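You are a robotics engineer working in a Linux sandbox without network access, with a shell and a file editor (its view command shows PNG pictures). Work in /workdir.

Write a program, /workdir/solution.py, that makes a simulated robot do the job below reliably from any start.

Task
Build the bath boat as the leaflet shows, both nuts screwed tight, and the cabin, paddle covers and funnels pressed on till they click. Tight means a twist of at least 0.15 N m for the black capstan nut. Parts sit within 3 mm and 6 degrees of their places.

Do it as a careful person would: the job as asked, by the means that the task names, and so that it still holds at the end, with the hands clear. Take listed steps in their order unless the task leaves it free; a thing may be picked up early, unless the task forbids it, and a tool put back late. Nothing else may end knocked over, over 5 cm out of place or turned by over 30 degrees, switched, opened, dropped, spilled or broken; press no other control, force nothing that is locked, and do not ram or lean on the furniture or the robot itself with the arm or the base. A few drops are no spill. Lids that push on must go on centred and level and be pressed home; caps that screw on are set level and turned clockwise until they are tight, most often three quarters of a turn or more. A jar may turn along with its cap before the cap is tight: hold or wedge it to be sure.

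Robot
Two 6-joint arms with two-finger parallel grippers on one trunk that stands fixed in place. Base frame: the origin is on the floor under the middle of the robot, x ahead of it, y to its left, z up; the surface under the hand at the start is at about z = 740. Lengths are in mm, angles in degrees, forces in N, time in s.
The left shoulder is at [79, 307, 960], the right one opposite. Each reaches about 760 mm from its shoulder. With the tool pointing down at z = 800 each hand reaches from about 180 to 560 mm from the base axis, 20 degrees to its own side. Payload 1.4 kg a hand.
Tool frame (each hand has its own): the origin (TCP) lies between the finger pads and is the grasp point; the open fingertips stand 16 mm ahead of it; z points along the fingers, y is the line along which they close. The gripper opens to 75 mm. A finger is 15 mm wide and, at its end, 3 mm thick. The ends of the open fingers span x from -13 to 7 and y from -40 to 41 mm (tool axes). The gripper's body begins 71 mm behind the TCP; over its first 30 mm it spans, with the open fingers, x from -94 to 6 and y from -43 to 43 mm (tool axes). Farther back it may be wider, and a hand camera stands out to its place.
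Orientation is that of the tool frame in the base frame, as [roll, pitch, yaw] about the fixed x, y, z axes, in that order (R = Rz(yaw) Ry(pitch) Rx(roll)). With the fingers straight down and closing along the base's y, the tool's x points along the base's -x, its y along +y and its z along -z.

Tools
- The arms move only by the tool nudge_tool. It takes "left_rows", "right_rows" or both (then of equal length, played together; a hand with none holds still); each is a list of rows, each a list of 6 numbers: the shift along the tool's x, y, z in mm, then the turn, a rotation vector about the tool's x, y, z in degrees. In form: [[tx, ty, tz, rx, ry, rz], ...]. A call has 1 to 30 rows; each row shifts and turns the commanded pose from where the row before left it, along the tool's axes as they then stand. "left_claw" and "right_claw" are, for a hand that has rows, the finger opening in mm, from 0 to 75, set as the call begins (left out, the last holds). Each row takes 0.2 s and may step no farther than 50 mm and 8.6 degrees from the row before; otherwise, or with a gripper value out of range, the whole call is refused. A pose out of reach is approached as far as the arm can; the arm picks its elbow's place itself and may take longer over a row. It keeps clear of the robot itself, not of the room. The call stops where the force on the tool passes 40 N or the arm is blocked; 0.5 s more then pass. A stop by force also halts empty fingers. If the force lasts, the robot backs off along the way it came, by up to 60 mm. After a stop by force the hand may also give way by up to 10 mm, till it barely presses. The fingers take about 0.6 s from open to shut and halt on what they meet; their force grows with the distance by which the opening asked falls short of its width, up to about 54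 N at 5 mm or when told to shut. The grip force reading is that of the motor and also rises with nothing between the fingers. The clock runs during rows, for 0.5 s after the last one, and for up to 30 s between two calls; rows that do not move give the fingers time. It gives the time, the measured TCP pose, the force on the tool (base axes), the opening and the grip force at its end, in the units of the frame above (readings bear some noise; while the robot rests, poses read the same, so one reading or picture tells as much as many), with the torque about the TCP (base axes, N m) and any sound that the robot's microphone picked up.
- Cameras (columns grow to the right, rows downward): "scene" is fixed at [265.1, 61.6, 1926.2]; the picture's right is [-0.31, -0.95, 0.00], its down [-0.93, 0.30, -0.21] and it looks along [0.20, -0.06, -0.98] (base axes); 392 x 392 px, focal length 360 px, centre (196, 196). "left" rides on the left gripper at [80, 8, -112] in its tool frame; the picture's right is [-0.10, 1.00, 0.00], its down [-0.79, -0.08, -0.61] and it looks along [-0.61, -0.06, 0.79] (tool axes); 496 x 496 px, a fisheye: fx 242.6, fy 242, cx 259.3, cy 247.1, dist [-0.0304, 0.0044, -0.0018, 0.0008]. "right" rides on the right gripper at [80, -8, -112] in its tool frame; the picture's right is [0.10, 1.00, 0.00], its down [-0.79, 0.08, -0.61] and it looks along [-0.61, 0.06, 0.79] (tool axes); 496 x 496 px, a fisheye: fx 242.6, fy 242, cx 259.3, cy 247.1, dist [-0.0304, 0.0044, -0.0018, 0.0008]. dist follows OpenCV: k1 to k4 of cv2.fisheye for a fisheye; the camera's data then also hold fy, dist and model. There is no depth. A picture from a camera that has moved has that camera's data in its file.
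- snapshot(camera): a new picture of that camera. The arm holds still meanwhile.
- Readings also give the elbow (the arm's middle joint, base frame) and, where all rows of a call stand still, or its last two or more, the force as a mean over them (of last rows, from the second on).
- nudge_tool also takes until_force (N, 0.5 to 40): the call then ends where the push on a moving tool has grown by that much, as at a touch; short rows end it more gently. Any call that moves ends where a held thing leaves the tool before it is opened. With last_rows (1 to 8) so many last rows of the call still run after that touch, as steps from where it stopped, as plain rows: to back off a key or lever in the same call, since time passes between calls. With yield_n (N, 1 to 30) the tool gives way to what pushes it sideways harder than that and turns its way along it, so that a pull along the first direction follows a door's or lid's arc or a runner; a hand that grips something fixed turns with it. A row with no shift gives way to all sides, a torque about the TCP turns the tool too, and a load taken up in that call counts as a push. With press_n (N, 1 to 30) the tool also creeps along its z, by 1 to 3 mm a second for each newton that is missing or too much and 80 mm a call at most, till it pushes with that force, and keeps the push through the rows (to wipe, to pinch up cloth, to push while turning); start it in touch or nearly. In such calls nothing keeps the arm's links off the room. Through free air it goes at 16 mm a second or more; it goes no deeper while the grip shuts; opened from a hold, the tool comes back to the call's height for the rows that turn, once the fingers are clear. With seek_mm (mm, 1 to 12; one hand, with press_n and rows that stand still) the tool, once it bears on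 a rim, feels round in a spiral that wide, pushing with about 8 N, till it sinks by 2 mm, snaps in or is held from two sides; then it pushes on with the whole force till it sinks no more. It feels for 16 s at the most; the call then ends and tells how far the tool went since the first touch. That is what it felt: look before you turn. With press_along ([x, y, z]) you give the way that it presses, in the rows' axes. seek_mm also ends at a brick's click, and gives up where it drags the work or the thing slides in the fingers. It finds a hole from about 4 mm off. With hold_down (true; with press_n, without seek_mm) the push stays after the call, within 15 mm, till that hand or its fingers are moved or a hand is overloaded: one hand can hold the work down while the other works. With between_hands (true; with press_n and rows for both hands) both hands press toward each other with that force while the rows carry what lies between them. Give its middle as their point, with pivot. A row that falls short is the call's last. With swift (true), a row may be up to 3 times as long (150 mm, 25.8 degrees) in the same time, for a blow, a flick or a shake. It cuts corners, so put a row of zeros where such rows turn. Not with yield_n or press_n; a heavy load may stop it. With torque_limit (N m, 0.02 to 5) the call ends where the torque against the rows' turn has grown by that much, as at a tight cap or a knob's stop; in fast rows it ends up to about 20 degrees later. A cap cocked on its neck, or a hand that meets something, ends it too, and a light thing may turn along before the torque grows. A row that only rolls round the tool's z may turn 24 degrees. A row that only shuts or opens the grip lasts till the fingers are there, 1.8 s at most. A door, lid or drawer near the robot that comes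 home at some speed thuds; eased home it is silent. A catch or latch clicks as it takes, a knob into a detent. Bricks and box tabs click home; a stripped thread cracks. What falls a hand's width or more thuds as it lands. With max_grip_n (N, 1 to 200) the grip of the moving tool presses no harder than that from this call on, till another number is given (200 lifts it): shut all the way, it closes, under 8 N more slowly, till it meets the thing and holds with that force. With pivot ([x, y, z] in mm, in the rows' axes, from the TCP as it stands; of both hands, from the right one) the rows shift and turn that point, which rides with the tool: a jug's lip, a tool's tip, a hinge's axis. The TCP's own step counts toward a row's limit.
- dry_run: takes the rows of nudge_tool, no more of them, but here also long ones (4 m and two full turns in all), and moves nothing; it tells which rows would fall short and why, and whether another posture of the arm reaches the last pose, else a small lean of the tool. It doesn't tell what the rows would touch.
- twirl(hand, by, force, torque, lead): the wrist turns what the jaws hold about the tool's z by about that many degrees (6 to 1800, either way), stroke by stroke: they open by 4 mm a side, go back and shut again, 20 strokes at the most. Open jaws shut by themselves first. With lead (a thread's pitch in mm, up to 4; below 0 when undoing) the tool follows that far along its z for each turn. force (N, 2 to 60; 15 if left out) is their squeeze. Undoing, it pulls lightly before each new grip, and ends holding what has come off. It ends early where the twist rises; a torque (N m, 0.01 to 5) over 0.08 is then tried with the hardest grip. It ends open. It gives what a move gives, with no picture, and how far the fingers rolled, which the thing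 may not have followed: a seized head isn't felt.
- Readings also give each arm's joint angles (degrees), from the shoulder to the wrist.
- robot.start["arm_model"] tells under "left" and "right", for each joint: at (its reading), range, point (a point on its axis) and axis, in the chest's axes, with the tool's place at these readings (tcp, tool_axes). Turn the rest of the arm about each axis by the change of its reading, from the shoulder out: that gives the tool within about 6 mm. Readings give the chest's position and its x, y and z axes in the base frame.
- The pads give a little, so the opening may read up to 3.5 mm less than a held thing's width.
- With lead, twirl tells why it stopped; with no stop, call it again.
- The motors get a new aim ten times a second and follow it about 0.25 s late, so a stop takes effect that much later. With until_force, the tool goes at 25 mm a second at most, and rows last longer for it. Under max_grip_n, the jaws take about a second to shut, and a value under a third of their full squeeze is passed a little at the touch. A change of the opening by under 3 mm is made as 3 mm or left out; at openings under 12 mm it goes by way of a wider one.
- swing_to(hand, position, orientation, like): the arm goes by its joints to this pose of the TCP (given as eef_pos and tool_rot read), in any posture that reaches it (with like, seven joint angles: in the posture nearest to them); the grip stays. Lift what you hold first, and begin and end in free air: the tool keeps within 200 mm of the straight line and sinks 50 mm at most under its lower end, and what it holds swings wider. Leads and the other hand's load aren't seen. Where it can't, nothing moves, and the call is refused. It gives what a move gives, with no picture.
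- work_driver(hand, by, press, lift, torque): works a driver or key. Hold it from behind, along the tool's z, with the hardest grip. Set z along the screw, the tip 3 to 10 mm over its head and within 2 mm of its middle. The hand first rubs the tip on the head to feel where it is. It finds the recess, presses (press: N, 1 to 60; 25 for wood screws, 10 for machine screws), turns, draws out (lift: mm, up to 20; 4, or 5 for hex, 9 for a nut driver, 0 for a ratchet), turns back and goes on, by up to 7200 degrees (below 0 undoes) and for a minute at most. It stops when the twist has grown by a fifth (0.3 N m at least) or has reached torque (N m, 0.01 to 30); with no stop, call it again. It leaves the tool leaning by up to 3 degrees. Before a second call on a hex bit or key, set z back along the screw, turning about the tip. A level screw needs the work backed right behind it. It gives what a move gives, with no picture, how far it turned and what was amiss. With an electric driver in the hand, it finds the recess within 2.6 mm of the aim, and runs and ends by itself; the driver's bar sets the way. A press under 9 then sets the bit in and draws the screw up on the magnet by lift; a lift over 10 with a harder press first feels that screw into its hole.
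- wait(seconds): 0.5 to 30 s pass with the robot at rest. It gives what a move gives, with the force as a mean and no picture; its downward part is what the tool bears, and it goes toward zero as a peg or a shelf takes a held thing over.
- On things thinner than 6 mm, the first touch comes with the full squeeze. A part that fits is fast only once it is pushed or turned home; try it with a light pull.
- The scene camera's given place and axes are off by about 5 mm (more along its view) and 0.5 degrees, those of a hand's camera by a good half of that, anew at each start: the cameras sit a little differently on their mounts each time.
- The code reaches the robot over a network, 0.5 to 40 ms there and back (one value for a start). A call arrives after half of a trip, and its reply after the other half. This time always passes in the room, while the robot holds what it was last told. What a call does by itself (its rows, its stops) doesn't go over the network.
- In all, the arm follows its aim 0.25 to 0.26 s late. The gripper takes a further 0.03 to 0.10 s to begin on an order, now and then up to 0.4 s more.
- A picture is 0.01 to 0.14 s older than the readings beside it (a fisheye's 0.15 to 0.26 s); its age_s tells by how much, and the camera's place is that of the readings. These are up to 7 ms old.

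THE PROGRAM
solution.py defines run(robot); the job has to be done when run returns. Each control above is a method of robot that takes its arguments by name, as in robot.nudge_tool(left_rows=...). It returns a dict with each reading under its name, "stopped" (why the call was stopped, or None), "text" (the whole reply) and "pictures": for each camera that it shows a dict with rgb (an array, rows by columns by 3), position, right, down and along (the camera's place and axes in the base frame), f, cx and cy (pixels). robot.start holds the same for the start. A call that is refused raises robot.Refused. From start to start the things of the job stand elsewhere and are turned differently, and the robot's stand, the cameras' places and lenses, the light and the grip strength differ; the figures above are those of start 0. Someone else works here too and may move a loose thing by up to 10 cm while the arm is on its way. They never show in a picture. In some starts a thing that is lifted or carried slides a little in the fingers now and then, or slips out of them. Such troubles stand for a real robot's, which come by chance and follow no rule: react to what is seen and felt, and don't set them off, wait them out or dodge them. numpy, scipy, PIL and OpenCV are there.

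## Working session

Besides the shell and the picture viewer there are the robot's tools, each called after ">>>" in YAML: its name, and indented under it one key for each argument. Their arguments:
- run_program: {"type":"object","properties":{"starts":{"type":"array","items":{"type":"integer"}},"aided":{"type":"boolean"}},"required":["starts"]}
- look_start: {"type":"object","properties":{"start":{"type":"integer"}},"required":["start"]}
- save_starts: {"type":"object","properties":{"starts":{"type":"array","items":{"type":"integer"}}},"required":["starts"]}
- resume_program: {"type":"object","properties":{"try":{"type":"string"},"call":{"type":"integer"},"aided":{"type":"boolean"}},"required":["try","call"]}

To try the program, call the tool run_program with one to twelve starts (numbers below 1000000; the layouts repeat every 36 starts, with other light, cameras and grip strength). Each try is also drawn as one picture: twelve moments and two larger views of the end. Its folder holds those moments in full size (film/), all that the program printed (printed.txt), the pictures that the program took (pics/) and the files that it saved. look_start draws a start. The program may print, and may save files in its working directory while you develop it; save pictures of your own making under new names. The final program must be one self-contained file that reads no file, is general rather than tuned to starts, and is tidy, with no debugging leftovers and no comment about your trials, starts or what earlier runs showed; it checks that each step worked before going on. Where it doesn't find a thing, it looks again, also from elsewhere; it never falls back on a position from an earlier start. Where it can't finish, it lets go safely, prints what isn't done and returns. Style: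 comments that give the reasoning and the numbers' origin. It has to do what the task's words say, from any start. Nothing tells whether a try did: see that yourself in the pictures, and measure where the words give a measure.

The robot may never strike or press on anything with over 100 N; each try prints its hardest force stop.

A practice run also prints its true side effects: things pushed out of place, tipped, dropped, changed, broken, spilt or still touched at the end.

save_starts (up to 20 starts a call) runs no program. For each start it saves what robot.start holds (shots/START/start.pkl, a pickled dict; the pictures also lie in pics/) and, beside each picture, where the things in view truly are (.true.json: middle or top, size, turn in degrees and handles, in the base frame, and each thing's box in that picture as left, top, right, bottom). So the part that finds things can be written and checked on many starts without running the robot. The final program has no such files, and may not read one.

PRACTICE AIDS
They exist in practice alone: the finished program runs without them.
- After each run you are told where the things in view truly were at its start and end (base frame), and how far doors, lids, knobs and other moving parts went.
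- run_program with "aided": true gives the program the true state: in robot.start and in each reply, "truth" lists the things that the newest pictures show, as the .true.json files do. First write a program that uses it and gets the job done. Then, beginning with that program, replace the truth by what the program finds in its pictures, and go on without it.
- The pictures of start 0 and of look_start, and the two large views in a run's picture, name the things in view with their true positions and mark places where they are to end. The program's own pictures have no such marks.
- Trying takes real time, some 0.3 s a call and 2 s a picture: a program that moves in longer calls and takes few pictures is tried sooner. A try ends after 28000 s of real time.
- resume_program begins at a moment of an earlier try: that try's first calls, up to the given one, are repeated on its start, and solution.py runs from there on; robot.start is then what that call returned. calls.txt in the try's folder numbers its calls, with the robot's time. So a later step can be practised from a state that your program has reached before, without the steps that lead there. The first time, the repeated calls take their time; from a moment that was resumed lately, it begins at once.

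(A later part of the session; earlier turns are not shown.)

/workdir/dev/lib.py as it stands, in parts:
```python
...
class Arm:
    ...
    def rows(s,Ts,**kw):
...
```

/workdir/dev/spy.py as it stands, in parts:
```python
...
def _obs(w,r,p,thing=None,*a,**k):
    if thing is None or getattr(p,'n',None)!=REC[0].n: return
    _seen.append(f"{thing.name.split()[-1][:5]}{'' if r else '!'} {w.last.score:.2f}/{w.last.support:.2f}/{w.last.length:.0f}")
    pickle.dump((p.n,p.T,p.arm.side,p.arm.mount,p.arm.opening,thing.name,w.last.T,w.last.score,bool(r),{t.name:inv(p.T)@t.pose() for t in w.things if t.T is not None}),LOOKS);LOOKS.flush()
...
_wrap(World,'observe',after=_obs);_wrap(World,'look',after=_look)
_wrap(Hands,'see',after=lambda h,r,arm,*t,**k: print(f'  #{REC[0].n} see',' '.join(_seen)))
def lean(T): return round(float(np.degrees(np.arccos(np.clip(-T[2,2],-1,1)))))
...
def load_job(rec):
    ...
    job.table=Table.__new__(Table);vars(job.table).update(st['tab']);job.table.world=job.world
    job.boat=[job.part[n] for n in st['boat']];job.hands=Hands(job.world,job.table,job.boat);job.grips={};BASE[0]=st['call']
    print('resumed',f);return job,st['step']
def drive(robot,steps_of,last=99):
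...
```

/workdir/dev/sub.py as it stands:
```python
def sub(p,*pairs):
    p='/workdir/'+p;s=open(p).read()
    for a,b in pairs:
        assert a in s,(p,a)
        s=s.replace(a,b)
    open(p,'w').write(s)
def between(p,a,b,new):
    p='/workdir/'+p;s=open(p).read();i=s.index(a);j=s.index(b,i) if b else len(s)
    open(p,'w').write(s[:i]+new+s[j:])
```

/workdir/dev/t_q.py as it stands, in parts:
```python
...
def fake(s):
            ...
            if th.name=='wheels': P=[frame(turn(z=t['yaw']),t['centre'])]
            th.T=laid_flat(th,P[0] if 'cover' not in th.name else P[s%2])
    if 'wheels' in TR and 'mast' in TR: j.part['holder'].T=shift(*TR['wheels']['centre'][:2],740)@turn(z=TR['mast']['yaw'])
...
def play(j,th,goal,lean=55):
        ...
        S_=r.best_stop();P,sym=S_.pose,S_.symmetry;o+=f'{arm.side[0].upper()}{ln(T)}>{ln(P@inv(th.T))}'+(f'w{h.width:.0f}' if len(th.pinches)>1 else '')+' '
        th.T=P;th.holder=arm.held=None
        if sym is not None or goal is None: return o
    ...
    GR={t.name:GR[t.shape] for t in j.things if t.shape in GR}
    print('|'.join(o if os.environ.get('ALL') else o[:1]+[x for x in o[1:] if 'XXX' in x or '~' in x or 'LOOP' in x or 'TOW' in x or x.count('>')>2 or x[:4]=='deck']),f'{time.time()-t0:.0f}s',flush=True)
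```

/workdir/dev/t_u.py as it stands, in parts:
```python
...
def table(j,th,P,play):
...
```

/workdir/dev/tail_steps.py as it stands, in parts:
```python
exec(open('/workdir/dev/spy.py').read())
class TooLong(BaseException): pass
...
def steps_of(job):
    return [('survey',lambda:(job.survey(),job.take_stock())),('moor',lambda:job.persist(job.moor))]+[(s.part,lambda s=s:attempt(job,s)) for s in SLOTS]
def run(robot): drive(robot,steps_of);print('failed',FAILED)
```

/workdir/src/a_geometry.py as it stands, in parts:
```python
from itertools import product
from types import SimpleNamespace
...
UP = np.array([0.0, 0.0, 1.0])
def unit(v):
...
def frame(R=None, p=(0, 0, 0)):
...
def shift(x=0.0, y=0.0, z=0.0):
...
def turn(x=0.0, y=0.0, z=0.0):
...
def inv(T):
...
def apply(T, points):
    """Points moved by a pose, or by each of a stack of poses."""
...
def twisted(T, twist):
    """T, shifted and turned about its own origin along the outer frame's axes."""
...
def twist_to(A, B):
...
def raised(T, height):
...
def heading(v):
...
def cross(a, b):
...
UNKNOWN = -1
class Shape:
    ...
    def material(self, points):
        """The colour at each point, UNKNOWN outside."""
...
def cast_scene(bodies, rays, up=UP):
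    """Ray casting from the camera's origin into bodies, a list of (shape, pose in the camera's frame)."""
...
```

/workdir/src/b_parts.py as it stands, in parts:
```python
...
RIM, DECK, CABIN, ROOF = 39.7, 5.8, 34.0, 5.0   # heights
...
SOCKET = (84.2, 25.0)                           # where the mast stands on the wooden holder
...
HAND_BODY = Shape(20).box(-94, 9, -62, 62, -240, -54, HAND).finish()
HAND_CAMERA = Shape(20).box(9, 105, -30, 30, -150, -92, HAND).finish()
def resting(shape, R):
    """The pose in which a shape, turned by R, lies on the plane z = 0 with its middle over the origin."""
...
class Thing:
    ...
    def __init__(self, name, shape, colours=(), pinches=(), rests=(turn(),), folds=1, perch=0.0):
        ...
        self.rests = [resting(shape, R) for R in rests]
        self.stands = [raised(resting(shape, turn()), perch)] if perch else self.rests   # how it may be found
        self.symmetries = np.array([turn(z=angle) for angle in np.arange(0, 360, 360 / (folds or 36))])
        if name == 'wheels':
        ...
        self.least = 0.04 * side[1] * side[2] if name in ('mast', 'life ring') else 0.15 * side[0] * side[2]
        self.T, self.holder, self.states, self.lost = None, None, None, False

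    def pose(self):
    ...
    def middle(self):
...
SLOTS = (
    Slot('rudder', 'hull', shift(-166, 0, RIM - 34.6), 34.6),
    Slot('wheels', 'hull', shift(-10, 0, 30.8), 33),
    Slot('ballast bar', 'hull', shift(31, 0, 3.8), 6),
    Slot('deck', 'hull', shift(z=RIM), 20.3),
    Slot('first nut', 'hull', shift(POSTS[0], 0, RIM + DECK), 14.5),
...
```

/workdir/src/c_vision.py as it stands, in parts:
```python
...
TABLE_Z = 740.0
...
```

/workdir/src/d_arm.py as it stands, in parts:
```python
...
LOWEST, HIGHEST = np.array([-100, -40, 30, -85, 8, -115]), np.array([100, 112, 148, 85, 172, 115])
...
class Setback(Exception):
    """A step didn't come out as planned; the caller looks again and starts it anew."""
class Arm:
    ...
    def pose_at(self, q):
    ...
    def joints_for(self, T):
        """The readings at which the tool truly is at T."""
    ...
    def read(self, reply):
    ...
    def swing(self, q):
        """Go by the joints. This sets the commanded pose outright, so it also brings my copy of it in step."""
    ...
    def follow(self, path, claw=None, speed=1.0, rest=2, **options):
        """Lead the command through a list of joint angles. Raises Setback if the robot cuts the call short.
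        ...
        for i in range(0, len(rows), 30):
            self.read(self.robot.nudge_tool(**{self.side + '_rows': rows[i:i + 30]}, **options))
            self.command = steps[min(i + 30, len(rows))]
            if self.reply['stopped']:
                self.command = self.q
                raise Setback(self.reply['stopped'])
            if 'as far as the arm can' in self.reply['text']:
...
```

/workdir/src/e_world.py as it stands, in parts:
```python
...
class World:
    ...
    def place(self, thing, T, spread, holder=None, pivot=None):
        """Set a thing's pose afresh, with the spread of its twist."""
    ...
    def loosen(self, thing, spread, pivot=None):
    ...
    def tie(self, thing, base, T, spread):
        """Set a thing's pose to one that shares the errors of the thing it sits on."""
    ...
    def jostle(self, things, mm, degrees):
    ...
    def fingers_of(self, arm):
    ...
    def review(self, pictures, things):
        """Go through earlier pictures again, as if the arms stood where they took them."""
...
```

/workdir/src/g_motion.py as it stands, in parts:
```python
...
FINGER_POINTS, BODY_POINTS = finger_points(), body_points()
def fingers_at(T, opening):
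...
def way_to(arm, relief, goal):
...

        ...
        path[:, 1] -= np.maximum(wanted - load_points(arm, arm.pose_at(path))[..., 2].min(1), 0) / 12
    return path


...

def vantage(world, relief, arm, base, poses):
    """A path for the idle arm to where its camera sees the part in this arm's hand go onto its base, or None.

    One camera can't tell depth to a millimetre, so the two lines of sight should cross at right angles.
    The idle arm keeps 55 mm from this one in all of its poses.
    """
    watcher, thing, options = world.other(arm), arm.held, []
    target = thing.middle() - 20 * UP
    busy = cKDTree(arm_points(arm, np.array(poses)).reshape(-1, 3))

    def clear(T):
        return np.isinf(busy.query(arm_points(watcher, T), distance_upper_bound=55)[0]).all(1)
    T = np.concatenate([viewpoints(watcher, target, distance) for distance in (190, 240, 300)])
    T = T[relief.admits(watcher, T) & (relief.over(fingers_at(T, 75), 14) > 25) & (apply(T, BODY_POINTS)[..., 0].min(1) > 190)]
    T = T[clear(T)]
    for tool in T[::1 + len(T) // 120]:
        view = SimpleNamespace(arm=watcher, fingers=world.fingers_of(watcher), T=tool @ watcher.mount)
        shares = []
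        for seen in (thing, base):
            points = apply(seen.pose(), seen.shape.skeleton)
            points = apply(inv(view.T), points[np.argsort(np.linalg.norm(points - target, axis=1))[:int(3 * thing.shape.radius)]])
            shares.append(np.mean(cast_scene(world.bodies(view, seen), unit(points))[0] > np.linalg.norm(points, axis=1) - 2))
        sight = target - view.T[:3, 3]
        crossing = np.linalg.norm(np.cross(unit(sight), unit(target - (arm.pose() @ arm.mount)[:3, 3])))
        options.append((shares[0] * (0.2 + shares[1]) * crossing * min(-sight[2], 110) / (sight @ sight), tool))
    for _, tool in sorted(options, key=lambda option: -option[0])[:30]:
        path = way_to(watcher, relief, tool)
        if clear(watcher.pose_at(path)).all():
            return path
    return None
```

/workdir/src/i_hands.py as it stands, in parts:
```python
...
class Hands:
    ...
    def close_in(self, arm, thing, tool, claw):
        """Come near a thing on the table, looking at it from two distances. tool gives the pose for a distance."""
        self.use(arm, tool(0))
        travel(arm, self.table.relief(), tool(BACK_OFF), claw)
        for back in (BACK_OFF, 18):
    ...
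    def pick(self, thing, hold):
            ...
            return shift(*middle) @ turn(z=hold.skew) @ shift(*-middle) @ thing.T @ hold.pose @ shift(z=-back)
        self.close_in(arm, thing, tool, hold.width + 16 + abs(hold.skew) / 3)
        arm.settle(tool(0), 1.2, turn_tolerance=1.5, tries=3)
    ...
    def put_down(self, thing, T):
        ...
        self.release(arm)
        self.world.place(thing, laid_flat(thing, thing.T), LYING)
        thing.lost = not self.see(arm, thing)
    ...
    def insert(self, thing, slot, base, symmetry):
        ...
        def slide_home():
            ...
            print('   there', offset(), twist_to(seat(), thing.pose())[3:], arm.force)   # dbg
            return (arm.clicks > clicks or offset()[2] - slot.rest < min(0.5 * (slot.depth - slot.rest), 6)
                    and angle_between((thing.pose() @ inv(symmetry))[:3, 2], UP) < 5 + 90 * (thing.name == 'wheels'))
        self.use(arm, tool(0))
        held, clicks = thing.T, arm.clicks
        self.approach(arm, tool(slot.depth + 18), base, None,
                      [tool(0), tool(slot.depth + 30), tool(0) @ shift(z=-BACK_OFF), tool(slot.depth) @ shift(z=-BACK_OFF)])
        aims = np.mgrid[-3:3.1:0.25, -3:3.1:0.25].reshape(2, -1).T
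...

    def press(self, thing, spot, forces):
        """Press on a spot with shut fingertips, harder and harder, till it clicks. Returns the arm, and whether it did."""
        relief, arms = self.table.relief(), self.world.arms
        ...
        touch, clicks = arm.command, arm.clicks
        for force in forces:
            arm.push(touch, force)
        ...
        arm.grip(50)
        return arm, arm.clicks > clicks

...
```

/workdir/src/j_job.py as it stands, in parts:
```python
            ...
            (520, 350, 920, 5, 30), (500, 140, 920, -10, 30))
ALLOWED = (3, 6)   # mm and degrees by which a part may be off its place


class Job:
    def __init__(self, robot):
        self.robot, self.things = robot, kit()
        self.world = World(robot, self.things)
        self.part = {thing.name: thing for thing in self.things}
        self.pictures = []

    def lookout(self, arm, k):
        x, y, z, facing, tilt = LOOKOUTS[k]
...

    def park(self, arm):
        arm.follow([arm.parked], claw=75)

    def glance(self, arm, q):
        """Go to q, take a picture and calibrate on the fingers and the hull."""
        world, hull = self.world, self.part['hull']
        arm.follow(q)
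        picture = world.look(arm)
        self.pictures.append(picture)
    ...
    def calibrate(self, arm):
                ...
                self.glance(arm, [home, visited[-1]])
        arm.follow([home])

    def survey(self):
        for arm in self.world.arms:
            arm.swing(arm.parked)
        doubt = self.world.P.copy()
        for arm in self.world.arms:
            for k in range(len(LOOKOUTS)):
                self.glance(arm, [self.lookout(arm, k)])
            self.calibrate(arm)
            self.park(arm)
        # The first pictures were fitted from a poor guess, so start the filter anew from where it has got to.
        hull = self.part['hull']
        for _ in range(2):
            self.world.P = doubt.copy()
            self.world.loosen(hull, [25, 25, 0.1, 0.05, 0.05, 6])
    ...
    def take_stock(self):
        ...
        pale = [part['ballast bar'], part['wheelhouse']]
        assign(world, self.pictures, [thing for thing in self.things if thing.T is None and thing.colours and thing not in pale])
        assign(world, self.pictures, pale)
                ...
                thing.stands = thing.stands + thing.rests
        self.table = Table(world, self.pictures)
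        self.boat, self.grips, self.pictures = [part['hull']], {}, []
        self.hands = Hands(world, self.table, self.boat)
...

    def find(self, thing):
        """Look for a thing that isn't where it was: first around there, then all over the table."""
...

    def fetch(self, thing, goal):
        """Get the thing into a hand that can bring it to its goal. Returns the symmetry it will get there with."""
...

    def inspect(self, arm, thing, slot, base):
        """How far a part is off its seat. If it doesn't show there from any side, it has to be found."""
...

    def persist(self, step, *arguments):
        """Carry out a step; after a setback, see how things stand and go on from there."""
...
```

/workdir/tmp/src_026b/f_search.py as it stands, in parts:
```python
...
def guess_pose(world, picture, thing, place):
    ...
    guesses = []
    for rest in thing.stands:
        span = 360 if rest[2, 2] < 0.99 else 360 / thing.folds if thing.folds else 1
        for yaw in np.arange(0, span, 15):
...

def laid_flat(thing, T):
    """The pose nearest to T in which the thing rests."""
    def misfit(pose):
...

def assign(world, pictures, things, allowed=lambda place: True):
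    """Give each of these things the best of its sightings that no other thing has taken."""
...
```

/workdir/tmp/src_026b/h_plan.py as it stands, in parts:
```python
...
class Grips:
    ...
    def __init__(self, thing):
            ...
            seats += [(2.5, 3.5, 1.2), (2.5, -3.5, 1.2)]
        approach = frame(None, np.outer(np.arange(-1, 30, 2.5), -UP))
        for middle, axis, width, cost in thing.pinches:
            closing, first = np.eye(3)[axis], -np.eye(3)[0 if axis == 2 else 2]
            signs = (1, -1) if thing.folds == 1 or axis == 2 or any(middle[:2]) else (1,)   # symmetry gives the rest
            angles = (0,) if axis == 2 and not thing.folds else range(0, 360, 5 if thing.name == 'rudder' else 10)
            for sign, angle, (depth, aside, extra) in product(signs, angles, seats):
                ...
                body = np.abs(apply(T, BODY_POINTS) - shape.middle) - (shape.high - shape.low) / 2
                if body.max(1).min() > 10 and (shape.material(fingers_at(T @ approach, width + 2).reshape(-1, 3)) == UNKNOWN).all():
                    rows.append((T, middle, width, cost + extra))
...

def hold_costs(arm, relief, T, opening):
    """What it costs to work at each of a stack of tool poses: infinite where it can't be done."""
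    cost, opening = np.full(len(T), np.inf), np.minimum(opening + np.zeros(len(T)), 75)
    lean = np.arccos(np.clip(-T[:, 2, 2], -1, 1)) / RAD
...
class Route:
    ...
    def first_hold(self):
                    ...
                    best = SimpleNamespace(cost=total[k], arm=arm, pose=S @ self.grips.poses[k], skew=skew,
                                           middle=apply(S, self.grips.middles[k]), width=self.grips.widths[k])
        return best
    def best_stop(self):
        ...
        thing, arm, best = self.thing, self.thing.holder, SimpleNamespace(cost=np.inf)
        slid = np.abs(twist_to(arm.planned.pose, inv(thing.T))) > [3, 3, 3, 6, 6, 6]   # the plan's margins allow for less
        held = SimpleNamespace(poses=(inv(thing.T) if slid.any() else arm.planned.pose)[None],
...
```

```bash
cd /workdir/dev && export OMP_NUM_THREADS=1 && python3 - <<'E'
from sub import sub, between
between('src/i_hands.py',"            return (arm.clicks > clicks or offset()","        self.use(arm, tool(0))\n        held",'''            return (arm.clicks > clicks or offset()[2] - slot.rest < min(0.5 * (slot.depth - slot.rest), 6)
                    and np.linalg.norm(offset()[:2]) < 3 and np.linalg.norm(twist_to(seat(), thing.pose())[3:5]) < 5)
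''')
sub('src/b_parts.py',("""        self.stands = [raised(resting(shape, turn()), perch)] if perch else self.rests   # how it may be found
""","""        self.perches = [raised(resting(shape, turn()), perch)] * bool(perch)
        self.stands = self.perches or self.rests   # how it is looked for
"""))
sub('src/f_search.py',('def laid_flat(thing, T):\n    """The pose nearest to T in which the thing rests."""','def laid_flat(thing, T, rests):\n    """The pose nearest to T in which the thing lies in one of these ways."""'),
("    for rest in thing.stands:\n        for S in","    for rest in rests:\n        for S in"))
between('src/f_search.py',"def assign(",None,'''def assign(world, pictures, things, others, enough=0.3, allowed=lambda place: True):
    """Give each of these things the best of its sightings that is off the others and that no twin has taken."""
    taken = [footprint(thing, thing.T) for thing in others if thing.T is not None and not thing.holder]

    def free(place):
        return allowed(place) and all(gap_to(outline, place) > 3 for outline in taken)
    found = {}
    for thing in things:   # twins share their shape, and so their sightings
        if thing.shape not in found:
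            found[thing.shape] = sightings(world, pictures, thing, free)
            print('   sightings', thing.name, [(round(s, 2), *apply(T, thing.shape.middle).astype(int).tolist()) for s, T in found[thing.shape]])   # dbg
    options = [(score, thing, T) for thing in things for score, T in found[thing.shape]]
    for score, thing, T in sorted(options, key=lambda option: -option[0]):
        if score > enough and thing.T is None and free(apply(T, thing.shape.middle)):
            world.place(thing, laid_flat(thing, T, thing.stands), LYING)
            taken.append(footprint(thing, thing.T))


def allow_leaning(world, thing, others):
    """What overlaps one of the others may lean on it."""
    corners = apply(thing.T, thing.shape.corners)
    if any(gap_to(footprint(other, other.T), corner) < 2 for other in others for corner in corners):
        world.loosen(thing, [0, 0, 4, 8, 8, 0])
''')
sub('src/i_hands.py',("laid_flat(thing, thing.T)","laid_flat(thing, thing.T, thing.rests)"))
between('src/j_job.py',"        assign(world, self.pictures, [thing for","        self.table = Table",'''        assign(world, self.pictures, [thing for thing in self.things if thing.T is None and thing.colours and thing not in pale], self.things)
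        assign(world, self.pictures, pale, self.things)
        if part['wheels'].T is not None and part['mast'].T is not None:
            wheels, mast = part['wheels'].middle(), part['mast'].middle()
            world.place(part['holder'], shift(*wheels[:2], TABLE_Z) @ turn(z=heading(mast - wheels) - heading(SOCKET)), LYING)
            for thing in self.things:
                if thing.T is not None and thing.pinches and not thing.perches:
                    allow_leaning(world, thing, [part['holder']])
        world.review(self.pictures, [thing for thing in self.things if thing.T is not None and thing.colours])
        for thing in self.things:
            thing.lost = thing.T is None and bool(thing.colours)
''')
sub('src/j_job.py',("self.boat, self.grips, self.pictures = [part['hull']], {}, []","self.pictures = []"),
("        self.pictures = []\n\n    def lookout","        self.boat = [self.part['hull']]   # the parts that move as one\n        self.pictures, self.grips, self.misses = [], {}, []\n\n    def lookout"))
between('src/j_job.py',"    def find(self","    def fetch(",'''    def spot(self, thing, pictures, level, enough):
        """Search pictures for a thing that stands so high over the table. Places where it was missed twice don't count."""
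        world, relief = self.world, self.table.relief()
        others = [other for other in self.things if other.T is not None and not other.holder]
        misses = np.reshape([place for other, place in self.misses if other is thing], (-1, 3))

        def allowed(place):
            borne = thing in self.boat or relief.grown[14][cells(place)] > TABLE_Z + level - 5
            return borne and relief.room[cells(place)] and (np.linalg.norm(misses - place, axis=1) < 20).sum() < 2
        thing.stands = [raised(rest, level) for rest in thing.perches + thing.rests]
        small = [other for other in others if other.shape.radius < 80 and -4 < other.middle()[2] - TABLE_Z - level - 4 < 45]
        assign(world, pictures, [thing], small, enough, allowed)
        if thing.T is not None and thing not in self.boat:
            allow_leaning(world, thing, others)

    def find(self, thing):
        """Look for a thing that isn't where it was: first around there, then all over the table, and on the boat too."""
        world, pictures = self.world, []
        was = {other: other.T for other in (self.boat if thing in self.boat else [thing])}
        levels = [thing.T[2, 3] - TABLE_Z] if thing in self.boat else [0] + [
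            level for name, level in LEDGES.items() if self.part[name] in self.boat]
        views = [(arm, arm.pose_at(self.lookout(arm, k))) for arm in world.arms for k in range(len(LOOKOUTS))]
        if thing.T is not None:
            self.misses.append((thing, thing.middle()))
            views = self.views_of(np.r_[thing.middle()[:2], TABLE_Z], 290) + views[::1 if thing.middle()[1] > 0 else -1]
        for arm, T in views:
            self.hands.use(arm)
            travel(arm, self.table.relief(), T, None if arm.held else 75)
            pictures.append(world.look(arm))
            for level in levels if len(pictures) > 1 else ():
                for other in was:
                    other.T = None
                self.spot(thing, pictures, level, np.interp(len(pictures), [2, len(views)], [0.55, 0.25]))
                thing.lost = thing.T is None
                for other, T in was.items():
                    if thing.lost:
                        other.T = T
                    elif other is not thing:
                        world.tie(other, thing, thing.T @ inv(was[thing]) @ T, [0.3] * 6)
                if not thing.lost:
                    return
        self.misses = []
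        raise Setback(f'the {thing.name} is nowhere to be seen')

''')
between('src/j_job.py',"ALLOWED =","\n\nclass Job","LEDGES = {'deck': RIM + DECK, 'cabin': RIM + DECK + CABIN + 2}   # heights on the boat where a dropped part may lie\n")
between('src/j_job.py',"    def inspect(self","    def persist",'''    def sits(self, slot, arm=None, wanted=2):
        """Whether a part is on its place, but for the last of the way. One view can't tell high from near, so it takes two."""
        world, hands, thing, base = self.world, self.hands, self.part[slot.part], self.part[slot.base]
        seats = slot.T @ thing.symmetries
        seat = seats[np.argmax(((base.T @ seats)[:, :3, :3] * thing.T[:3, :3]).sum((1, 2)))]
        height = np.clip((thing.T - base.T @ seat)[2, 3], 0, slot.rest)
        world.tie(thing, base, raised(base.T @ seat, height), [1.2, 1.2, 2.5, 2.5, 2.5, 1.5])
        world.jostle(self.boat, 1, 0.4)
        marks = [other for other in hands.landmarks(base) if other is not thing]
        count = sum(thing in hands.see(eye, *marks, thing, unsettled=thing) for eye in (hands.watcher, arm) if eye)
        for eye, T in self.views_of(thing.middle(), 200) if count < wanted else ():
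            if count < wanted:
                hands.use(eye)
                travel(eye, self.table.relief(), T, 75)
                count += thing in hands.see(eye, *marks, thing, unsettled=thing)
        thing.lost = count == 0
        off = twist_to(base.T @ seat, thing.T)
        print('   misfit', count, off)   # dbg
        off[2] -= np.clip(off[2], 0, 1.5 * slot.rest)
        return count > 0 and np.linalg.norm(off[:3]) < 2.7 and np.linalg.norm(off[3:]) < 5   # the task allows 3 mm and 6 degrees

    def mount(self, slot):
        thing, base, hands, arm = self.part[slot.part], self.part[slot.base], self.hands, None
        if thing not in self.boat:
            symmetry = self.fetch(thing, base.T @ slot.T)
            arm, clicks = thing.holder, thing.holder.clicks
            hands.insert(thing, slot, base, symmetry)
            self.boat.append(thing)
            thing.clicked = arm.clicks > clicks
            hands.release(arm)
        if not (slot.spot and thing.clicked) and not self.sits(slot, arm):
            self.boat.remove(thing)
            raise Setback(f'the {thing.name} does not sit right')
        if slot.screws:
            arm = hands.screw(thing, slot, base)
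            if not self.sits(slot, arm, 1) or (thing.T - base.T @ slot.T)[2, 3] > 3:
                thing.lost = False
                raise Setback(f'the {thing.name} is not down on the deck')
        if slot.spot:
            if not thing.clicked and not hands.press(thing, slot.spot):
                raise Setback(f'the {thing.name} does not click')
            self.world.tie(thing, base, frame(thing.T, (base.T @ slot.T)[:3, 3]), [0.3] * 6)

''')
sub('src/b_parts.py',("self.T, self.holder, self.states, self.lost = None, None, None, False","self.T, self.holder, self.states, self.lost, self.clicked = None, None, None, False, False"))
sub('src/i_hands.py',("def press(self, thing, spot, forces):","def press(self, thing, spot):"),("Returns the arm, and whether it did","Returns whether it did"),
("for force in forces:","for force in (10, 18, 25, 31, 35):"),("return arm, arm.clicks > clicks","return arm.clicks > clicks"))
between('src/h_plan.py',"        slid = np.abs(",None,'''        slip = twist_to(arm.planned.pose, inv(thing.T))
        slip *= (np.abs(slip) > [3, 3, 3, 6, 6, 6]).any()   # the plan's margins allow for less

        def held(share):
            return SimpleNamespace(poses=twisted(arm.planned.pose, share * slip)[None], widths=np.array([arm.planned.width]), costs=0)
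        (cost,), (k,) = self.goal_costs(arm, held(1))
        if cost < best.cost:
            best = SimpleNamespace(cost=cost, pose=self.goal @ thing.symmetries[k], symmetry=thing.symmetries[k])
        for share in (1, 0.7, 0.4, 0):   # what has turned too far in the fingers to be laid flat is let down on a corner
            if len(self.stages) and (share == 1 or np.isinf(best.cost)):
                costs, symmetries = (column[:, 0] for column in self.stage_costs(arm, held(share)))
                costs += np.minimum(self.onward, 40)
                k = np.argmin(costs)
                if costs[k] < best.cost:
                    T = self.stages[k] @ thing.symmetries[symmetries[k]]
                    T = T if share == 1 else T @ held(share).poses[0] @ thing.T
                    best = SimpleNamespace(cost=costs[k], pose=raised(T, TABLE_Z - apply(T, thing.shape.corners)[:, 2].min()), symmetry=None)
        return best
''')
sub('dev/t_q.py',("else P[s%2])","else P[s%2],th.stands)"))
sub('dev/spy.py',("job.boat=[job.part[n] for n in st['boat']];","job.boat[:]=[job.part[n] for n in st['boat']];"),("{w.last.score:.2f}/{w.last.support:.2f}/","{w.last.merit:.2f}/"),("print(f'  #{REC[0].n} see',","print(f'  #{REC[0].n} see',arm.side[0],"))
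sub('src/f_search.py',("(round(s, 2),","(round(float(s), 2),"))
E
python3 t_f.py 1 8 | cut -c1-700
```

```text
   sightings deck [(0.85, 525, 164, 749)]
   sightings wheels [(0.65, 474, -121, 773), (0.62, 474, -123, 772)]
   sightings rudder [(0.85, 219, -68, 746), (0.52, 355, -253, 743), (0.38, 525, -324, 744), (0.06, 703, 154, 745)]
   sightings cabin [(0.76, 355, -130, 765), (0.25, 611, 58, 761), (0.05, 219, 241, 767)]
   sightings green cover [(0.8, 210, 162, 749), (0.03, 683, 151, 753)]
   sightings red cover [(0.84, 351, 501, 748)]
   sightings roof [(0.92, 459, 412, 746), (0.02, 858, 169, 745)]
   sightings first nut [(0.91, 543, 530, 749), (0.73, 181, 398, 749), (0.07, 146, 177, 749), (0.03, 368, -264, 749)]
   sightings first funnel [(0.74, 518, -320, 750), (0.72, 352, -252, 750), (0.24, 220, -64, 754), (0.05, 687, 166, 750)]
   sightings life ring [(0.74, 243, 349, 745), (0.26, 357, 485, 745), (0.19, 710, 29, 744), (0.17, 714, 48, 745), (0.15, 745, 91, 747)]
   sightings mast [(0.86, 513, -203, 787)]
   sightings ballast bar [(0.65, 216, 12, 744), (0.31, 158, -1, 749), (0.26, 578, 233, 749), (0.0, 179, -135, 750)]
   sightings wheelhouse [(0.85, 684, -85, 753), (0.17, 617, 16, 754)]
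== 1 11 24
hull [-5  6  0]|deck [-5  8 -1]|wheels [-2  6  0]|rudder [-2  4  0]|cabin [-2  5  0]| cover [-5  4  0]| cover [-9  6  0]|roof [-7  7  0]|st nut [-9  7  0]|nd nut [-7  4  0]|funnel [ 0  6 -1]|funnel [-1  5 -1]|e ring [-7  4  0]|mast [-1  7  1]|st bar [-4  4  0]|lhouse [-2  8  0]|   sightings deck [(0.81, 697, 91, 746)]
   sightings wheels [(0.62, 713, -217, 773)]
   sightings rudder [(0.86, 584, -351, 743), (0.43, 629, -415, 743), (0.4, 390, -184, 744), (0.07, 962, 73, 747), (0.07, 948, 166, 746), (0.05, 969, 74, 745)]
   sightings cabin [(0.75, 414, -40, 759), (0.09, 392, -125, 766), (0.08, 382, 39, 768), (0.03, 410, -224, 766), (0.0, 269, -160, 767), (0.0, 298, 153, 766)]
   sightings green cover [(0.87, 453, 176, 750), (0.07, 916, 128, 748), (0.06, 928, 78, 749)]
   sightings red cover [(0.91, 372, 401, 749)]
   sightings roof [(0.82, 579, 322, 747)]
   sightings first nut [(0.79, 471, 80, 749), (0.69, 440, 277, 750), (0.12, 387, -180, 747)]
   sightings first funnel [(0.67, 622, -411, 750), (0.57, 385, -184, 749), (0.29, 579, -352, 750)]
   sightings life ring [(0.67, 383, 278, 745), (0.22, 365, 388, 744), (0.22, 365, 388, 744), (0.07, 945, -15, 744)]
   sightings mast [(0.78, 740, -314, 787)]
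   sightings ballast bar [(0.56, 479, -115, 747), (0.17, 394, -58, 749), (0.07, 268, 182, 752), (0.05, 254, 106, 752), (0.04, 287, -30, 748), (0.04, 297, 345, 749), (0.02, 920, 97, 746)]
   sightings wheelhouse [(0.61, 437, -374, 753), (0.0, 330, 361, 753)]
== 8 10 27
hull [3 4 0]|deck [ 4  3 -1]|wheels [3 3 0]|rudder [5 3 0]|cabin [3 3 0]| cover [3 4 0]| cover [2 4 0]|roof [4 4 0]|st nut [3 4 0]|nd nut [3 4 0]|funnel [4 2 0]|funnel [3 3 0]|e ring [3 4 0]|mast [5 2 1]|st bar [4 3 0]|lhouse [3 3 0]|
```

```bash
cd /workdir/dev && export OMP_NUM_THREADS=1 && python3 - <<'E'
from sub import sub, between
between('src/h_plan.py',"                if body.max(1).min() > 10","\n\ndef hold_costs",'''                if body.max(1).min() > 10 and fits(T, width + 2):
                    rows.append((T, middle, width, width + (16 if fits(T, width + 20) else 10), cost + extra))
        self.poses, self.middles, self.widths, self.openings, self.costs = (np.array(column) for column in zip(*rows))
''')
sub('src/h_plan.py',("-1, 30, 2.5), -UP))\n","""-1, 30, 2.5), -UP))

        def fits(T, opening):
            return (shape.material(fingers_at(T @ approach, opening).reshape(-1, 3)) == UNKNOWN).all()
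"""),("width=self.grips.widths[k])","width=self.grips.widths[k],\n                                           opening=self.grips.openings[k] + abs(skew) / 3)"))
sub('src/i_hands.py',("hold.width + 16 + abs(hold.skew) / 3","hold.opening"))
sub('src/g_motion.py',("(sight @ sight), tool))\n","(sight @ sight), tool))\n        notes[id(tool)] = np.round([*shares, crossing], 2).tolist(), int(np.linalg.norm(sight)), int(-sight[2])   # dbg\n"),
("    target = thing.middle() - 20","    notes = {}   # dbg\n    target = thing.middle() - 20"),("            return path\n    return None","            print('   vantage', len(T), *notes[id(tool)])   # dbg\n            return path\n    print('   no vantage', len(T))   # dbg\n    return None"))
sub('dev/t_q.py',("        th.T=P;th.holder","""        if sym is not None and os.environ.get('V'):
            sl=[x for x in SLOTS if x.part==th.name]
            if sl:
                sl=sl[0];tool=lambda h:raised(P,h)@inv(th.T);arm.q=arm.joints_for(tool(sl.depth+18));w=j.world.other(arm);w.q=w.parked;w.opening=75;t0=time.time();print(th.name[-6:],o,end='')
                vantage(j.world,j.table.relief(),arm,j.part[sl.base],[tool(0),tool(sl.depth+30),tool(0)@shift(z=-50),tool(sl.depth)@shift(z=-50)]);TT.append(time.time()-t0)
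        th.T=P;th.holder"""),("GR={}\n","GR={};TT=[]\n"),("t0:.0f}s'","t0:.0f}s {sum(TT):.0f}'"))
E
V=1 python3 t_q.py 0 2
```

```text
rudder R27>27 R42>40    vantage 20 [0.71, 1.0, 0.99] 299 122
wheels R18>10    vantage 11 [0.94, 0.89, 0.91] 299 122
st bar R10>10w18    no vantage 0
deck R30>30w36 R10>10w30    no vantage 0
st nut L10>10    no vantage 0
nd nut L10>10    no vantage 0
cabin R0>0w34 R40>50w36    vantage 20 [0.92, 0.71, 0.95] 299 122
 cover L30>30w36 L50>50w36 R10>10w56    vantage 7 [0.7, 0.41, 0.78] 299 114
 cover L20>20w56    vantage 14 [0.7, 0.32, 0.97] 299 128
roof L40>40w20    vantage 80 [0.85, 0.83, 1.0] 299 119
funnel R0>0w21 R40>50w21    vantage 284 [1.0, 0.19, 0.96] 239 120
funnel TOWr30(-36,135) R41>50w21    vantage 173 [0.76, 0.16, 1.0] 239 161
lhouse R20>20    vantage 8 [0.96, 0.83, 0.94] 299 122
e ring L0>0    no vantage 0
mast R30>30    vantage 1 [0.25, 0.36, 0.99] 299 137
0: (457,-67,124)->(410,24,78)|deck R30>30w36 R10>10w30 |cove L30>30w36 L50>50w36 R10>10w56 |funn TOWr30(-36,135) R41>50w21  60s 4
rudder R2>2 L37>45    vantage 1 [0.58, 0.96, 0.93] 299 128
wheels R0>0    vantage 28 [0.94, 0.89, 0.95] 299 122
st bar R0>0w18    no vantage 0
deck L20>20w30    no vantage 0
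st nut L30>30    vantage 30 [1.0, 0.46, 0.72] 239 155
nd nut L0>0    vantage 27 [0.68, 0.25, 0.78] 299 157
cabin R10>10w36 L40>50w36 L0>0w39    no vantage 0
 cover L10>10w56    vantage 9 [0.63, 0.47, 0.95] 299 120
 cover L10>10w56 L20>20w56    vantage 11 [0.7, 0.33, 0.98] 299 120
roof L20>20w20 L0>0w20    vantage 5 [0.88, 0.81, 0.97] 299 120
funnel R10>10w21 L40>50w21    vantage 199 [0.97, 0.37, 0.96] 239 114
funnel R0>10w21 L40>50w21    vantage 207 [0.9, 0.2, 0.94] 239 126
lhouse R30>30    vantage 35 [0.79, 0.73, 0.99] 239 155
e ring L20>20    vantage 4 [0.56, 0.54, 0.97] 299 120
mast R20>20    no vantage 0
2: (300,49,83)->(386,24,90)|deck L20>20w30 |cabi R10>10w36 L40>50w36 L0>0w39  34s 9
```

```bash
cd /workdir/dev && export OMP_NUM_THREADS=1 && python3 - <<'E'
from sub import sub, between
between('src/g_motion.py',"def vantage(",None,'''def vantage(world, relief, arm, base, poses):
    """A path for the idle arm to where its camera sees the part in this arm's hand go onto its base, or None.

    One camera can't tell depth to a millimetre, so the two lines of sight should cross at right angles.
    The idle arm keeps 50 mm from this one in all of its poses, of which the first is the one to be seen.
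    """
    watcher, thing = world.other(arm), arm.held
    target = apply(poses[0] @ thing.T, thing.shape.middle)
    busy = cKDTree(arm_points(arm, np.array(poses)).reshape(-1, 3))

    def clear(T):
        return np.isinf(busy.query(arm_points(watcher, T), distance_upper_bound=50)[0]).all(1)
    q = np.random.default_rng(0).uniform(LOWEST + 3, HIGHEST - 3, (60000, 6))
    q[:, 0] = heading(target - watcher.shoulder) + 20 * watcher.sign + 0.4 * q[:, 0]
    T = watcher.pose_at(q[np.abs(q[:, 1:4].sum(1) - 150) < 55])
    camera = T @ watcher.mount
    sight = target - camera[:, :3, 3]
    crossing = np.linalg.norm(np.cross(unit(sight), unit(target - (poses[0] @ arm.mount)[:3, 3])), axis=1)
    merit = crossing * np.minimum(-unit(sight)[:, 2], 0.5) / np.linalg.norm(sight, axis=1)   # 30 degrees down, or steeper
    merit *= ((unit(sight) * camera[:, :3, 2]).sum(1) > 0.72) & (T[:, 2, 3] > TABLE_Z + 40)
    k = np.argsort(-merit)[:min(1200, (merit > 0).sum())]
    k = k[relief.admits(watcher, T[k]) & (relief.over(fingers_at(T[k], 75), 14) > 25) & clear(T[k])
          & (apply(T[k], BODY_POINTS)[..., 0].min(1) > 190)][:120]
    scene = [(other.shape, other.T) for other in world.things if other.T is not None and not other.holder
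             and np.linalg.norm(other.middle() - target) < other.shape.radius + 150]
    scene += [(shape, poses[0]) for shape in (world.fingers_of(arm), HAND_BODY, HAND_CAMERA)] + [(thing.shape, poses[0] @ thing.T)]
    notes = {}   # dbg
    for shape, pose, least in ((thing.shape, poses[0] @ thing.T, 0), (base.shape, base.T, 0.2)):
        points = apply(pose, shape.skeleton)
        points = points[np.argsort(np.linalg.norm(points - target, axis=1))[:int(3 * thing.shape.radius)]]
        for i in k:
            view, tool = inv(camera[i]), inv(watcher.mount)
            bodies = [(world.fingers_of(watcher), tool), (HAND_BODY, tool)] + [(s, view @ P) for s, P in scene if s is not shape]
            rays = apply(view, points)
            merit[i] *= least + np.mean(cast_scene(bodies, unit(rays))[0] > np.linalg.norm(rays, axis=1) - 2)
            notes.setdefault(i, []).append(round(float(np.mean(cast_scene(bodies, unit(rays))[0] > np.linalg.norm(rays, axis=1) - 2)), 2))   # dbg
    for i in k[np.argsort(-merit[k])][:30]:
        path = way_to(watcher, relief, T[i])
        if clear(watcher.pose_at(path)).all():
            print('   vantage', len(k), notes[i], crossing[i].round(2), int(np.linalg.norm(sight[i])), int(-sight[i, 2]))   # dbg
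            return path
    print('   no vantage', len(k))   # dbg
    return None
''')
sub('dev/t_q.py',("[tool(0),tool(sl","[tool(sl.depth),tool(0),tool(sl"))
sub('src/i_hands.py',("[tool(0), tool(slot.depth + 30), tool(0) @ shift(z=-BACK_OFF), tool(slot.depth) @ shift(z=-BACK_OFF)]","[tool(slot.depth), tool(0), tool(slot.depth + 30), tool(0) @ shift(z=-BACK_OFF)]"))
sub('dev/t_q.py',(",tool(sl.depth)@shift(z=-50)]","]"))
E
V=1 python3 t_q.py 0 > ../tmp/a.txt & V=1 python3 t_q.py 2 > ../tmp/b.txt; wait; paste <(cut -c1-90 ../tmp/a.txt | sed 's/ [LRT].*   / /') <(cut -c1-90 ../tmp/b.txt| sed 's/ [LRT].*   / /')
```

```text
rudder vantage 120 [0.79, 0.95] 1.0 230 167	rudder vantage 120 [0.88, 0.78] 0.99 228 165
wheels vantage 120 [0.86, 0.75] 0.84 237 138	wheels vantage 120 [0.86, 0.8] 0.89 228 137
st bar vantage 34 [0.54, 0.82] 0.99 350 204	st bar vantage 39 [0.89, 0.76] 1.0 345 166
deck vantage 36 [0.86, 0.51] 1.0 319 167	deck vantage 35 [0.83, 0.39] 0.96 332 167
st nut vantage 41 [0.42, 0.4] 0.79 192 126	st nut vantage 120 [0.95, 0.52] 0.74 199 121
nd nut vantage 120 [0.63, 0.42] 0.86 295 134	nd nut vantage 120 [0.79, 0.25] 0.72 249 128
cabin vantage 120 [0.85, 0.51] 0.98 204 166	cabin vantage 36 [0.82, 0.49] 1.0 245 111
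 cover vantage 120 [0.57, 0.42] 0.94 304 141	 cover vantage 120 [0.89, 0.29] 0.99 356 161
 cover vantage 120 [0.57, 0.19] 0.93 262 142	 cover vantage 120 [0.59, 0.23] 1.0 241 174
roof vantage 120 [0.83, 0.47] 0.95 222 122	roof vantage 76 [0.85, 0.54] 0.98 259 131
funnel vantage 120 [0.97, 0.17] 0.94 186 108	funnel vantage 120 [0.97, 0.24] 0.96 114 62
funnel vantage 120 [0.79, 0.16] 0.91 176 103	funnel vantage 120 [0.93, 0.09] 0.97 103 49
lhouse vantage 43 [0.79, 0.54] 0.97 197 83	lhouse vantage 103 [0.88, 0.46] 0.87 154 70
e ring vantage 98 [1.0, 0.44] 0.56 241 95	e ring vantage 67 [1.0, 0.44] 0.99 194 133
mast vantage 13 [1.0, 0.3] 0.96 342 238	mast vantage 35 [0.56, 0.34] 0.77 263 154
0: (457,-67,124)->(410,24,78)|deck R30>30w36 R10>10w30 |cove L30>30w36 L50>50w36 R10>10w56	2: (300,49,83)->(386,24,90)|deck L20>20w30 |cabi R10>10w36 L40>50w36 L0>0w39  47s 10
```

```bash
cd /workdir/dev && export OMP_NUM_THREADS=1 && python3 - <<'E'
from sub import sub, between
sub('src/g_motion.py',("0.5) / np.linalg.norm(sight, axis=1)   # 30 degrees down, or steeper","0.5) / np.maximum(np.linalg.norm(sight, axis=1), 170)"))
sub('src/d_arm.py',("""            self.read(self.robot.nudge_tool(**{self.side + '_rows': rows[i:i + 30]}, **options))
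""","""            try:
                self.read(self.robot.nudge_tool(**{self.side + '_rows': rows[i:i + 30]}, **options))
            except self.robot.Refused as refusal:
                raise Setback(f'a move was refused ({refusal})')
"""))
sub('src/a_geometry.py',("from itertools","from contextlib import suppress\nfrom itertools"))
sub('src/j_job.py',("""    def park(self, arm):
        arm.follow([arm.parked], claw=75)

""",""),("        arm.follow(q)\n","        with suppress(Setback):   # a picture from nearby will do\n            arm.follow(q)\n"),
("        arm.follow([home])\n","        with suppress(Setback):\n            arm.follow([home, arm.parked])\n"),
("""            self.calibrate(arm)
            self.park(arm)
""","""            arm.swing(arm.parked)
        hull = self.part['hull']
        if hull.T is None:
            raise Setback('the hull is nowhere to be seen')
        for arm in self.world.arms:
            self.calibrate(arm)
"""),("got to.\n        hull = self.part['hull']\n","got to.\n"),
("self.pictures, self.grips, self.misses = [], {}, []","self.pictures, self.grips, self.misses, self.table, self.hands = [], {}, [], None, None"))
open('/workdir/src/j_job.py','a').write('''
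    def withdraw(self):
        """Lay down whatever is still held, and get both hands clear."""
        for arm in self.world.arms:
            if arm.held:
                self.fetch(arm.held, None)
        self.hands.use(None)


def run(robot):
    job, left = Job(robot), list(SLOTS)
    try:
        job.survey()
        job.take_stock()
        with suppress(Setback):   # the boat may still be built where it lies
            job.persist(job.moor)
        job.persist(job.withdraw)
        while left:
            job.persist(job.mount, left[0])
            del left[0]
        print('The boat is built.')
    except Setback as setback:
        print(f'Stopped: {setback}. Not done: {", ".join(slot.part for slot in left)}.')
    if job.hands:
        try:
            job.persist(job.withdraw)
        except Setback as setback:
            print(f'The hands are not clear: {setback}.')
''')
sub('dev/tail_steps.py',("for s in SLOTS]\ndef run(robot): drive(robot,steps_of)","for s in SLOTS]+[('end',lambda:job.persist(job.withdraw))]\ndef run(robot): drive(robot,steps_of,int(open('/workdir/dev/last').read()))"))
E
echo 5 > last; cd ..; python3 dev/build.py tail_steps; python3 -c "import solution"
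```

```text
(no output)
```

>>> resume_program:
  try: "026_start0"
  call: 139
  aided: true

```text
start 0: the program ran to its end; ended at 470 s after 135 calls; force stops 0; side effects: none; picture: runs/027_start0/film.png
truly, at the start (base frame, mm): blue boat hull middle [467.0, -81.0, 770.0], turned 124.0 degrees; steel ballast bar middle [298.0, -369.0, 750.0], turned 36.0 degrees; orange paddle wheels middle [536.0, -469.0, 774.0], turned -103.0 degrees; yellow rudder middle [629.0, -420.0, 745.0], turned -129.0 degrees; brown boat deck middle [650.0, -187.0, 751.0], turned -103.0 degrees; teal cabin roof middle [660.0, 94.0, 748.0], turned 66.0 degrees; cream wheelhouse middle [353.0, -483.0, 754.0], turned -149.0 degrees; white mast middle [541.0, -557.0, 787.0], turned -103.0 degrees; life ring middle [434.0, 200.0, 745.0], turned -47.0 degrees; black capstan nut middle [403.0, 111.0, 749.0], turned 9.0 degrees; black capstan nut middle [570.0, 130.0, 749.0], turned 51.0 degrees; red paddle cover middle [512.0, 219.0, 749.0], turned -133.0 degrees; green paddle cover middle [637.0, 266.0, 749.0], turned -160.0 degrees; white boat cabin middle [397.0, -383.0, 760.0], turned -51.0 degrees; yellow boat funnel middle [654.0, -578.0, 751.0], turned -171.0 degrees; yellow boat funnel middle [504.0, -308.0, 751.0], turned 155.0 degrees
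truly, at the end (base frame, mm): blue boat hull middle [405.0, 1.0, 770.0], turned 79.0 degrees; orange paddle wheels middle [407.0, 8.0, 771.0], turned -101.0 degrees; yellow rudder middle [378.0, -145.0, 769.0], turned 80.0 degrees; brown boat deck middle [409.0, 17.0, 791.0], turned 79.0 degrees; teal cabin roof middle [660.0, 94.0, 748.0], turned 66.0 degrees; cream wheelhouse middle [353.0, -483.0, 754.0], turned -149.0 degrees; white mast middle [541.0, -558.0, 787.0], turned -103.0 degrees; life ring middle [434.0, 200.0, 745.0], turned -47.0 degrees; black capstan nut middle [461.0, 280.0, 749.0], turned 9.0 degrees; black capstan nut middle [570.0, 130.0, 749.0], turned 51.0 degrees; red paddle cover middle [512.0, 219.0, 749.0], turned -133.0 degrees; green paddle cover middle [637.0, 266.0, 749.0], turned -160.0 degrees; white boat cabin middle [397.0, -383.0, 760.0], turned -51.0 degrees; yellow boat funnel middle [654.0, -578.0, 751.0], turned -171.0 degrees; yellow boat funnel middle [504.0, -308.0, 751.0], turned 155.0 degrees; bath boat leaflet middle [828.0, -179.0, 873.0], turned -109.0 degrees
3:170 4:225 5:274
failed []
```

```bash
cd /workdir; cut -c1-120 runs/027_start0/log.txt
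```

```text
resumed /workdir/runs/026_start0/state2.pkl
== 3 wheels call 139
 pick wheels right at [ 531. -477.] lean 10 w 12.8 skew 0 cost 1.1 call 139
  #2 see r wheel 0.91/233
  #5 see r wheel 1.05/241
  #11 see r wheel 1.16/194
  held: span 12.6 pinch [ 1.5  0.4 11.3] planned [-0.  0. 11.] turned [-0.  -0.5 -0.4]
 insert wheels lean 10 call 150
   vantage 120 [0.96, 0.89] 0.98 241 86
  #14 see r wheel 1.05/194 hull 1.25/969
  #15 see l hull 1.19/579 wheel 1.10/156
  #17 see r wheel 1.06/195 hull 1.24/1003
  #18 see l hull 1.27/564 wheel 1.12/145
   hover [0. 0.] [-0.6 -1.3  3.8] [-0.   0.1  0. ] [0.8 0.2 0.3]
  #20 see r wheel 1.06/197 hull 1.26/1004
  #21 see l hull 1.26/564 wheel 1.13/147
   hover [0. 0.] [ 0.3 -0.   2.7] [-0.   0.   0.1] [ 0.1 -0.4  0.5]
   down [ 0.9  0.1 -4.7] [0.5 0.1 0.7]
   home [ 0.8 -0.5 14.1] [ 0.6 -0.1  0.8]
   home [ 0.8 -0.4  0.5] [-0.6 -0.5  2. ]
  #25 see r wheel 1.01/219 hull 1.16/1089
  #26 see l hull 1.25/476 wheel 1.02/107
   there [0.5 0.5 0.6] [-0.1  0.  -0.1] [-0.6 -0.5  2. ]
  #30 see l hull 1.26/549 wheel 1.08/151
  #31 see r hull 1.15/1016 wheel 1.06/235
   misfit 2 [ 0.3  0.2 -0.   0.   0.  -0.3]
  TRUE wheels [ 0.2 -0.6  0.2] yaw -180.0 tilt 15 hull [405.0, 1.0, 770.0] 79.0
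   cpu 3
== 4 ballast bar call 170
 pick ballast bar right at [ 291. -373.] lean 10 w 17.6 skew 0 cost 4.2 call 170
  #34 see r bar 1.12/169
  #36 see r bar 1.10/193
  #42 see r bar 1.21/116
  held: span 17.8 pinch [-1.7  0.2 12.3] planned [-0.  0.  8.] turned [ 0.2 -4.   0.3]
 put ballast bar at [ 424. -256.] lean 14 call 181
  #44 see r bar 1.15/116
  #51 see r bar 1.15/227
 pick ballast bar right at [ 424. -257.] lean 10 w 17.6 skew 0 cost 1.1 call 190
  #53 see r bar 1.21/148
  #55 see r bar 1.19/162
  #61 see r bar 1.14/116
  held: span 17.8 pinch [ 0.3 -0.1 12.4] planned [ 0.  0. 11.] turned [-0.  -0.1  0.1]
 insert ballast bar lean 10 call 200
   vantage 45 [0.57, 0.72] 0.99 333 172
  #64 see r bar 1.32/124 hull 1.20/701
  #65 see l hull 1.12/333 bar 1.22/25
  #67 see r bar 1.17/122 hull 1.15/723
  #68 see l hull 1.09/281 bar! 0.00/20
   hover [0. 0.] [-2.8 -3.5  0.6] [-0.4  0.6 -0.1] [0.4 0.2 0.5]
  #70 see r bar 1.20/122 hull 1.12/719
  #71 see l hull 1.09/283 bar! 0.00/17
   hover [0. 0.] [0.2 1.1 0.4] [ 0.5 -0.5 -0.2] [1.1 0.8 0.8]
   down [0.4 0.9 1. ] [0.6 0.8 3.1]
  #74 see r bar 1.29/122 hull 1.14/708
  #75 see l hull 1.09/290 bar! 0.00/19
   hover [0. 0.] [1.3 0.4 4.6] [ 0.6 -0.4 -0.2] [-0.2 -0.5 -0.8]
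  #77 see r bar 1.28/121 hull 1.14/713
  #78 see l hull 1.10/286 bar! 0.00/17
   hover [0. 0.] [-0.3 -0.6  1.4] [-0.1  0.1  0.1] [-0.2 -0.3 -1. ]
   down [ 0.5 -0.4 -4.7] [-1.  -0.6 -0.5]
  #80 see r bar 1.15/120 hull 1.15/701
  #81 see l hull 1.07/285 bar! 0.00/17
   there [0.2 0.1 1.3] [ 0.1 -0.1 -0.1] [-1.  -0.6 -0.5]
  #85 see l hull 1.10/366 bar 1.42/44
  #86 see r hull 1.18/702 bar 1.34/151
   misfit 2 [ 0.1  0.1 -0.2 -0.  -0.7  0.3]
  TRUE ballast bar [-0.1  0.1  0.4] yaw 1.0 tilt 0 hull [405.0, 1.0, 770.0] 79.0
   cpu 5
== 5 deck call 225
 pick deck right at [ 648. -199.] lean 30 w 35.8 skew 0 cost 8.8 call 225
  #89 see r deck 1.27/796
  #92 see r deck 1.26/877
  #98 see r deck! 0.49/879
  held: span 35.0 pinch [ 1.   0.  14.3] planned [ 0.   0.  13.5] turned [-0.   0.1 -0. ]
 put deck at [ 568. -268.] lean 30 call 237
  #100 see r deck 0.58/872
  #108 see r deck 1.31/782
 pick deck right at [ 571. -267.] lean 10 w 30.0 skew 0 cost 1.1 call 247
  #110 see r deck 1.35/783
  #112 see r deck 1.27/589
  #118 see r deck 1.19/634
  held: span 30.4 pinch [ 0.6 -0.1  9.8] planned [ 0.  0. 11.] turned [0.2 0.1 0.3]
 insert deck lean 10 call 257
   vantage 50 [0.85, 0.5] 1.0 320 173
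  #122 see r deck 1.28/559 hull! 0.00/0
  #123 see l hull 1.18/221 deck 1.29/369
  #125 see r deck 1.27/567 hull! 0.00/0
  #126 see l hull 1.18/209 deck 1.21/342
   hover [0. 0.] [ 0.  -1.2  1.6] [-0.   0.3 -0.1] [0.4 0.2 0. ]
   down [ 0.3 -0.6 -5. ] [ 0.5 -0.1 -0.5]
   home [ 0.6 -0.6  0.8] [-0.4 -0.4  0.7]
  #129 see r deck 1.27/579 hull 1.24/70
  #130 see l hull 1.30/179 deck 1.20/274
   there [ 0.8 -0.5  0.7] [-0.   0.3 -0.1] [-0.4 -0.4  0.7]
  #134 see l hull 1.32/181 deck 1.19/359
  #135 see r hull 1.16/74 deck 1.25/716
   misfit 2 [ 0.6 -0.2  0.7  0.1  0.4  0. ]
  TRUE deck [-0.5 -0.9  0.9] yaw 0.0 tilt 0 hull [405.0, 1.0, 770.0] 79.0
   cpu 5
```

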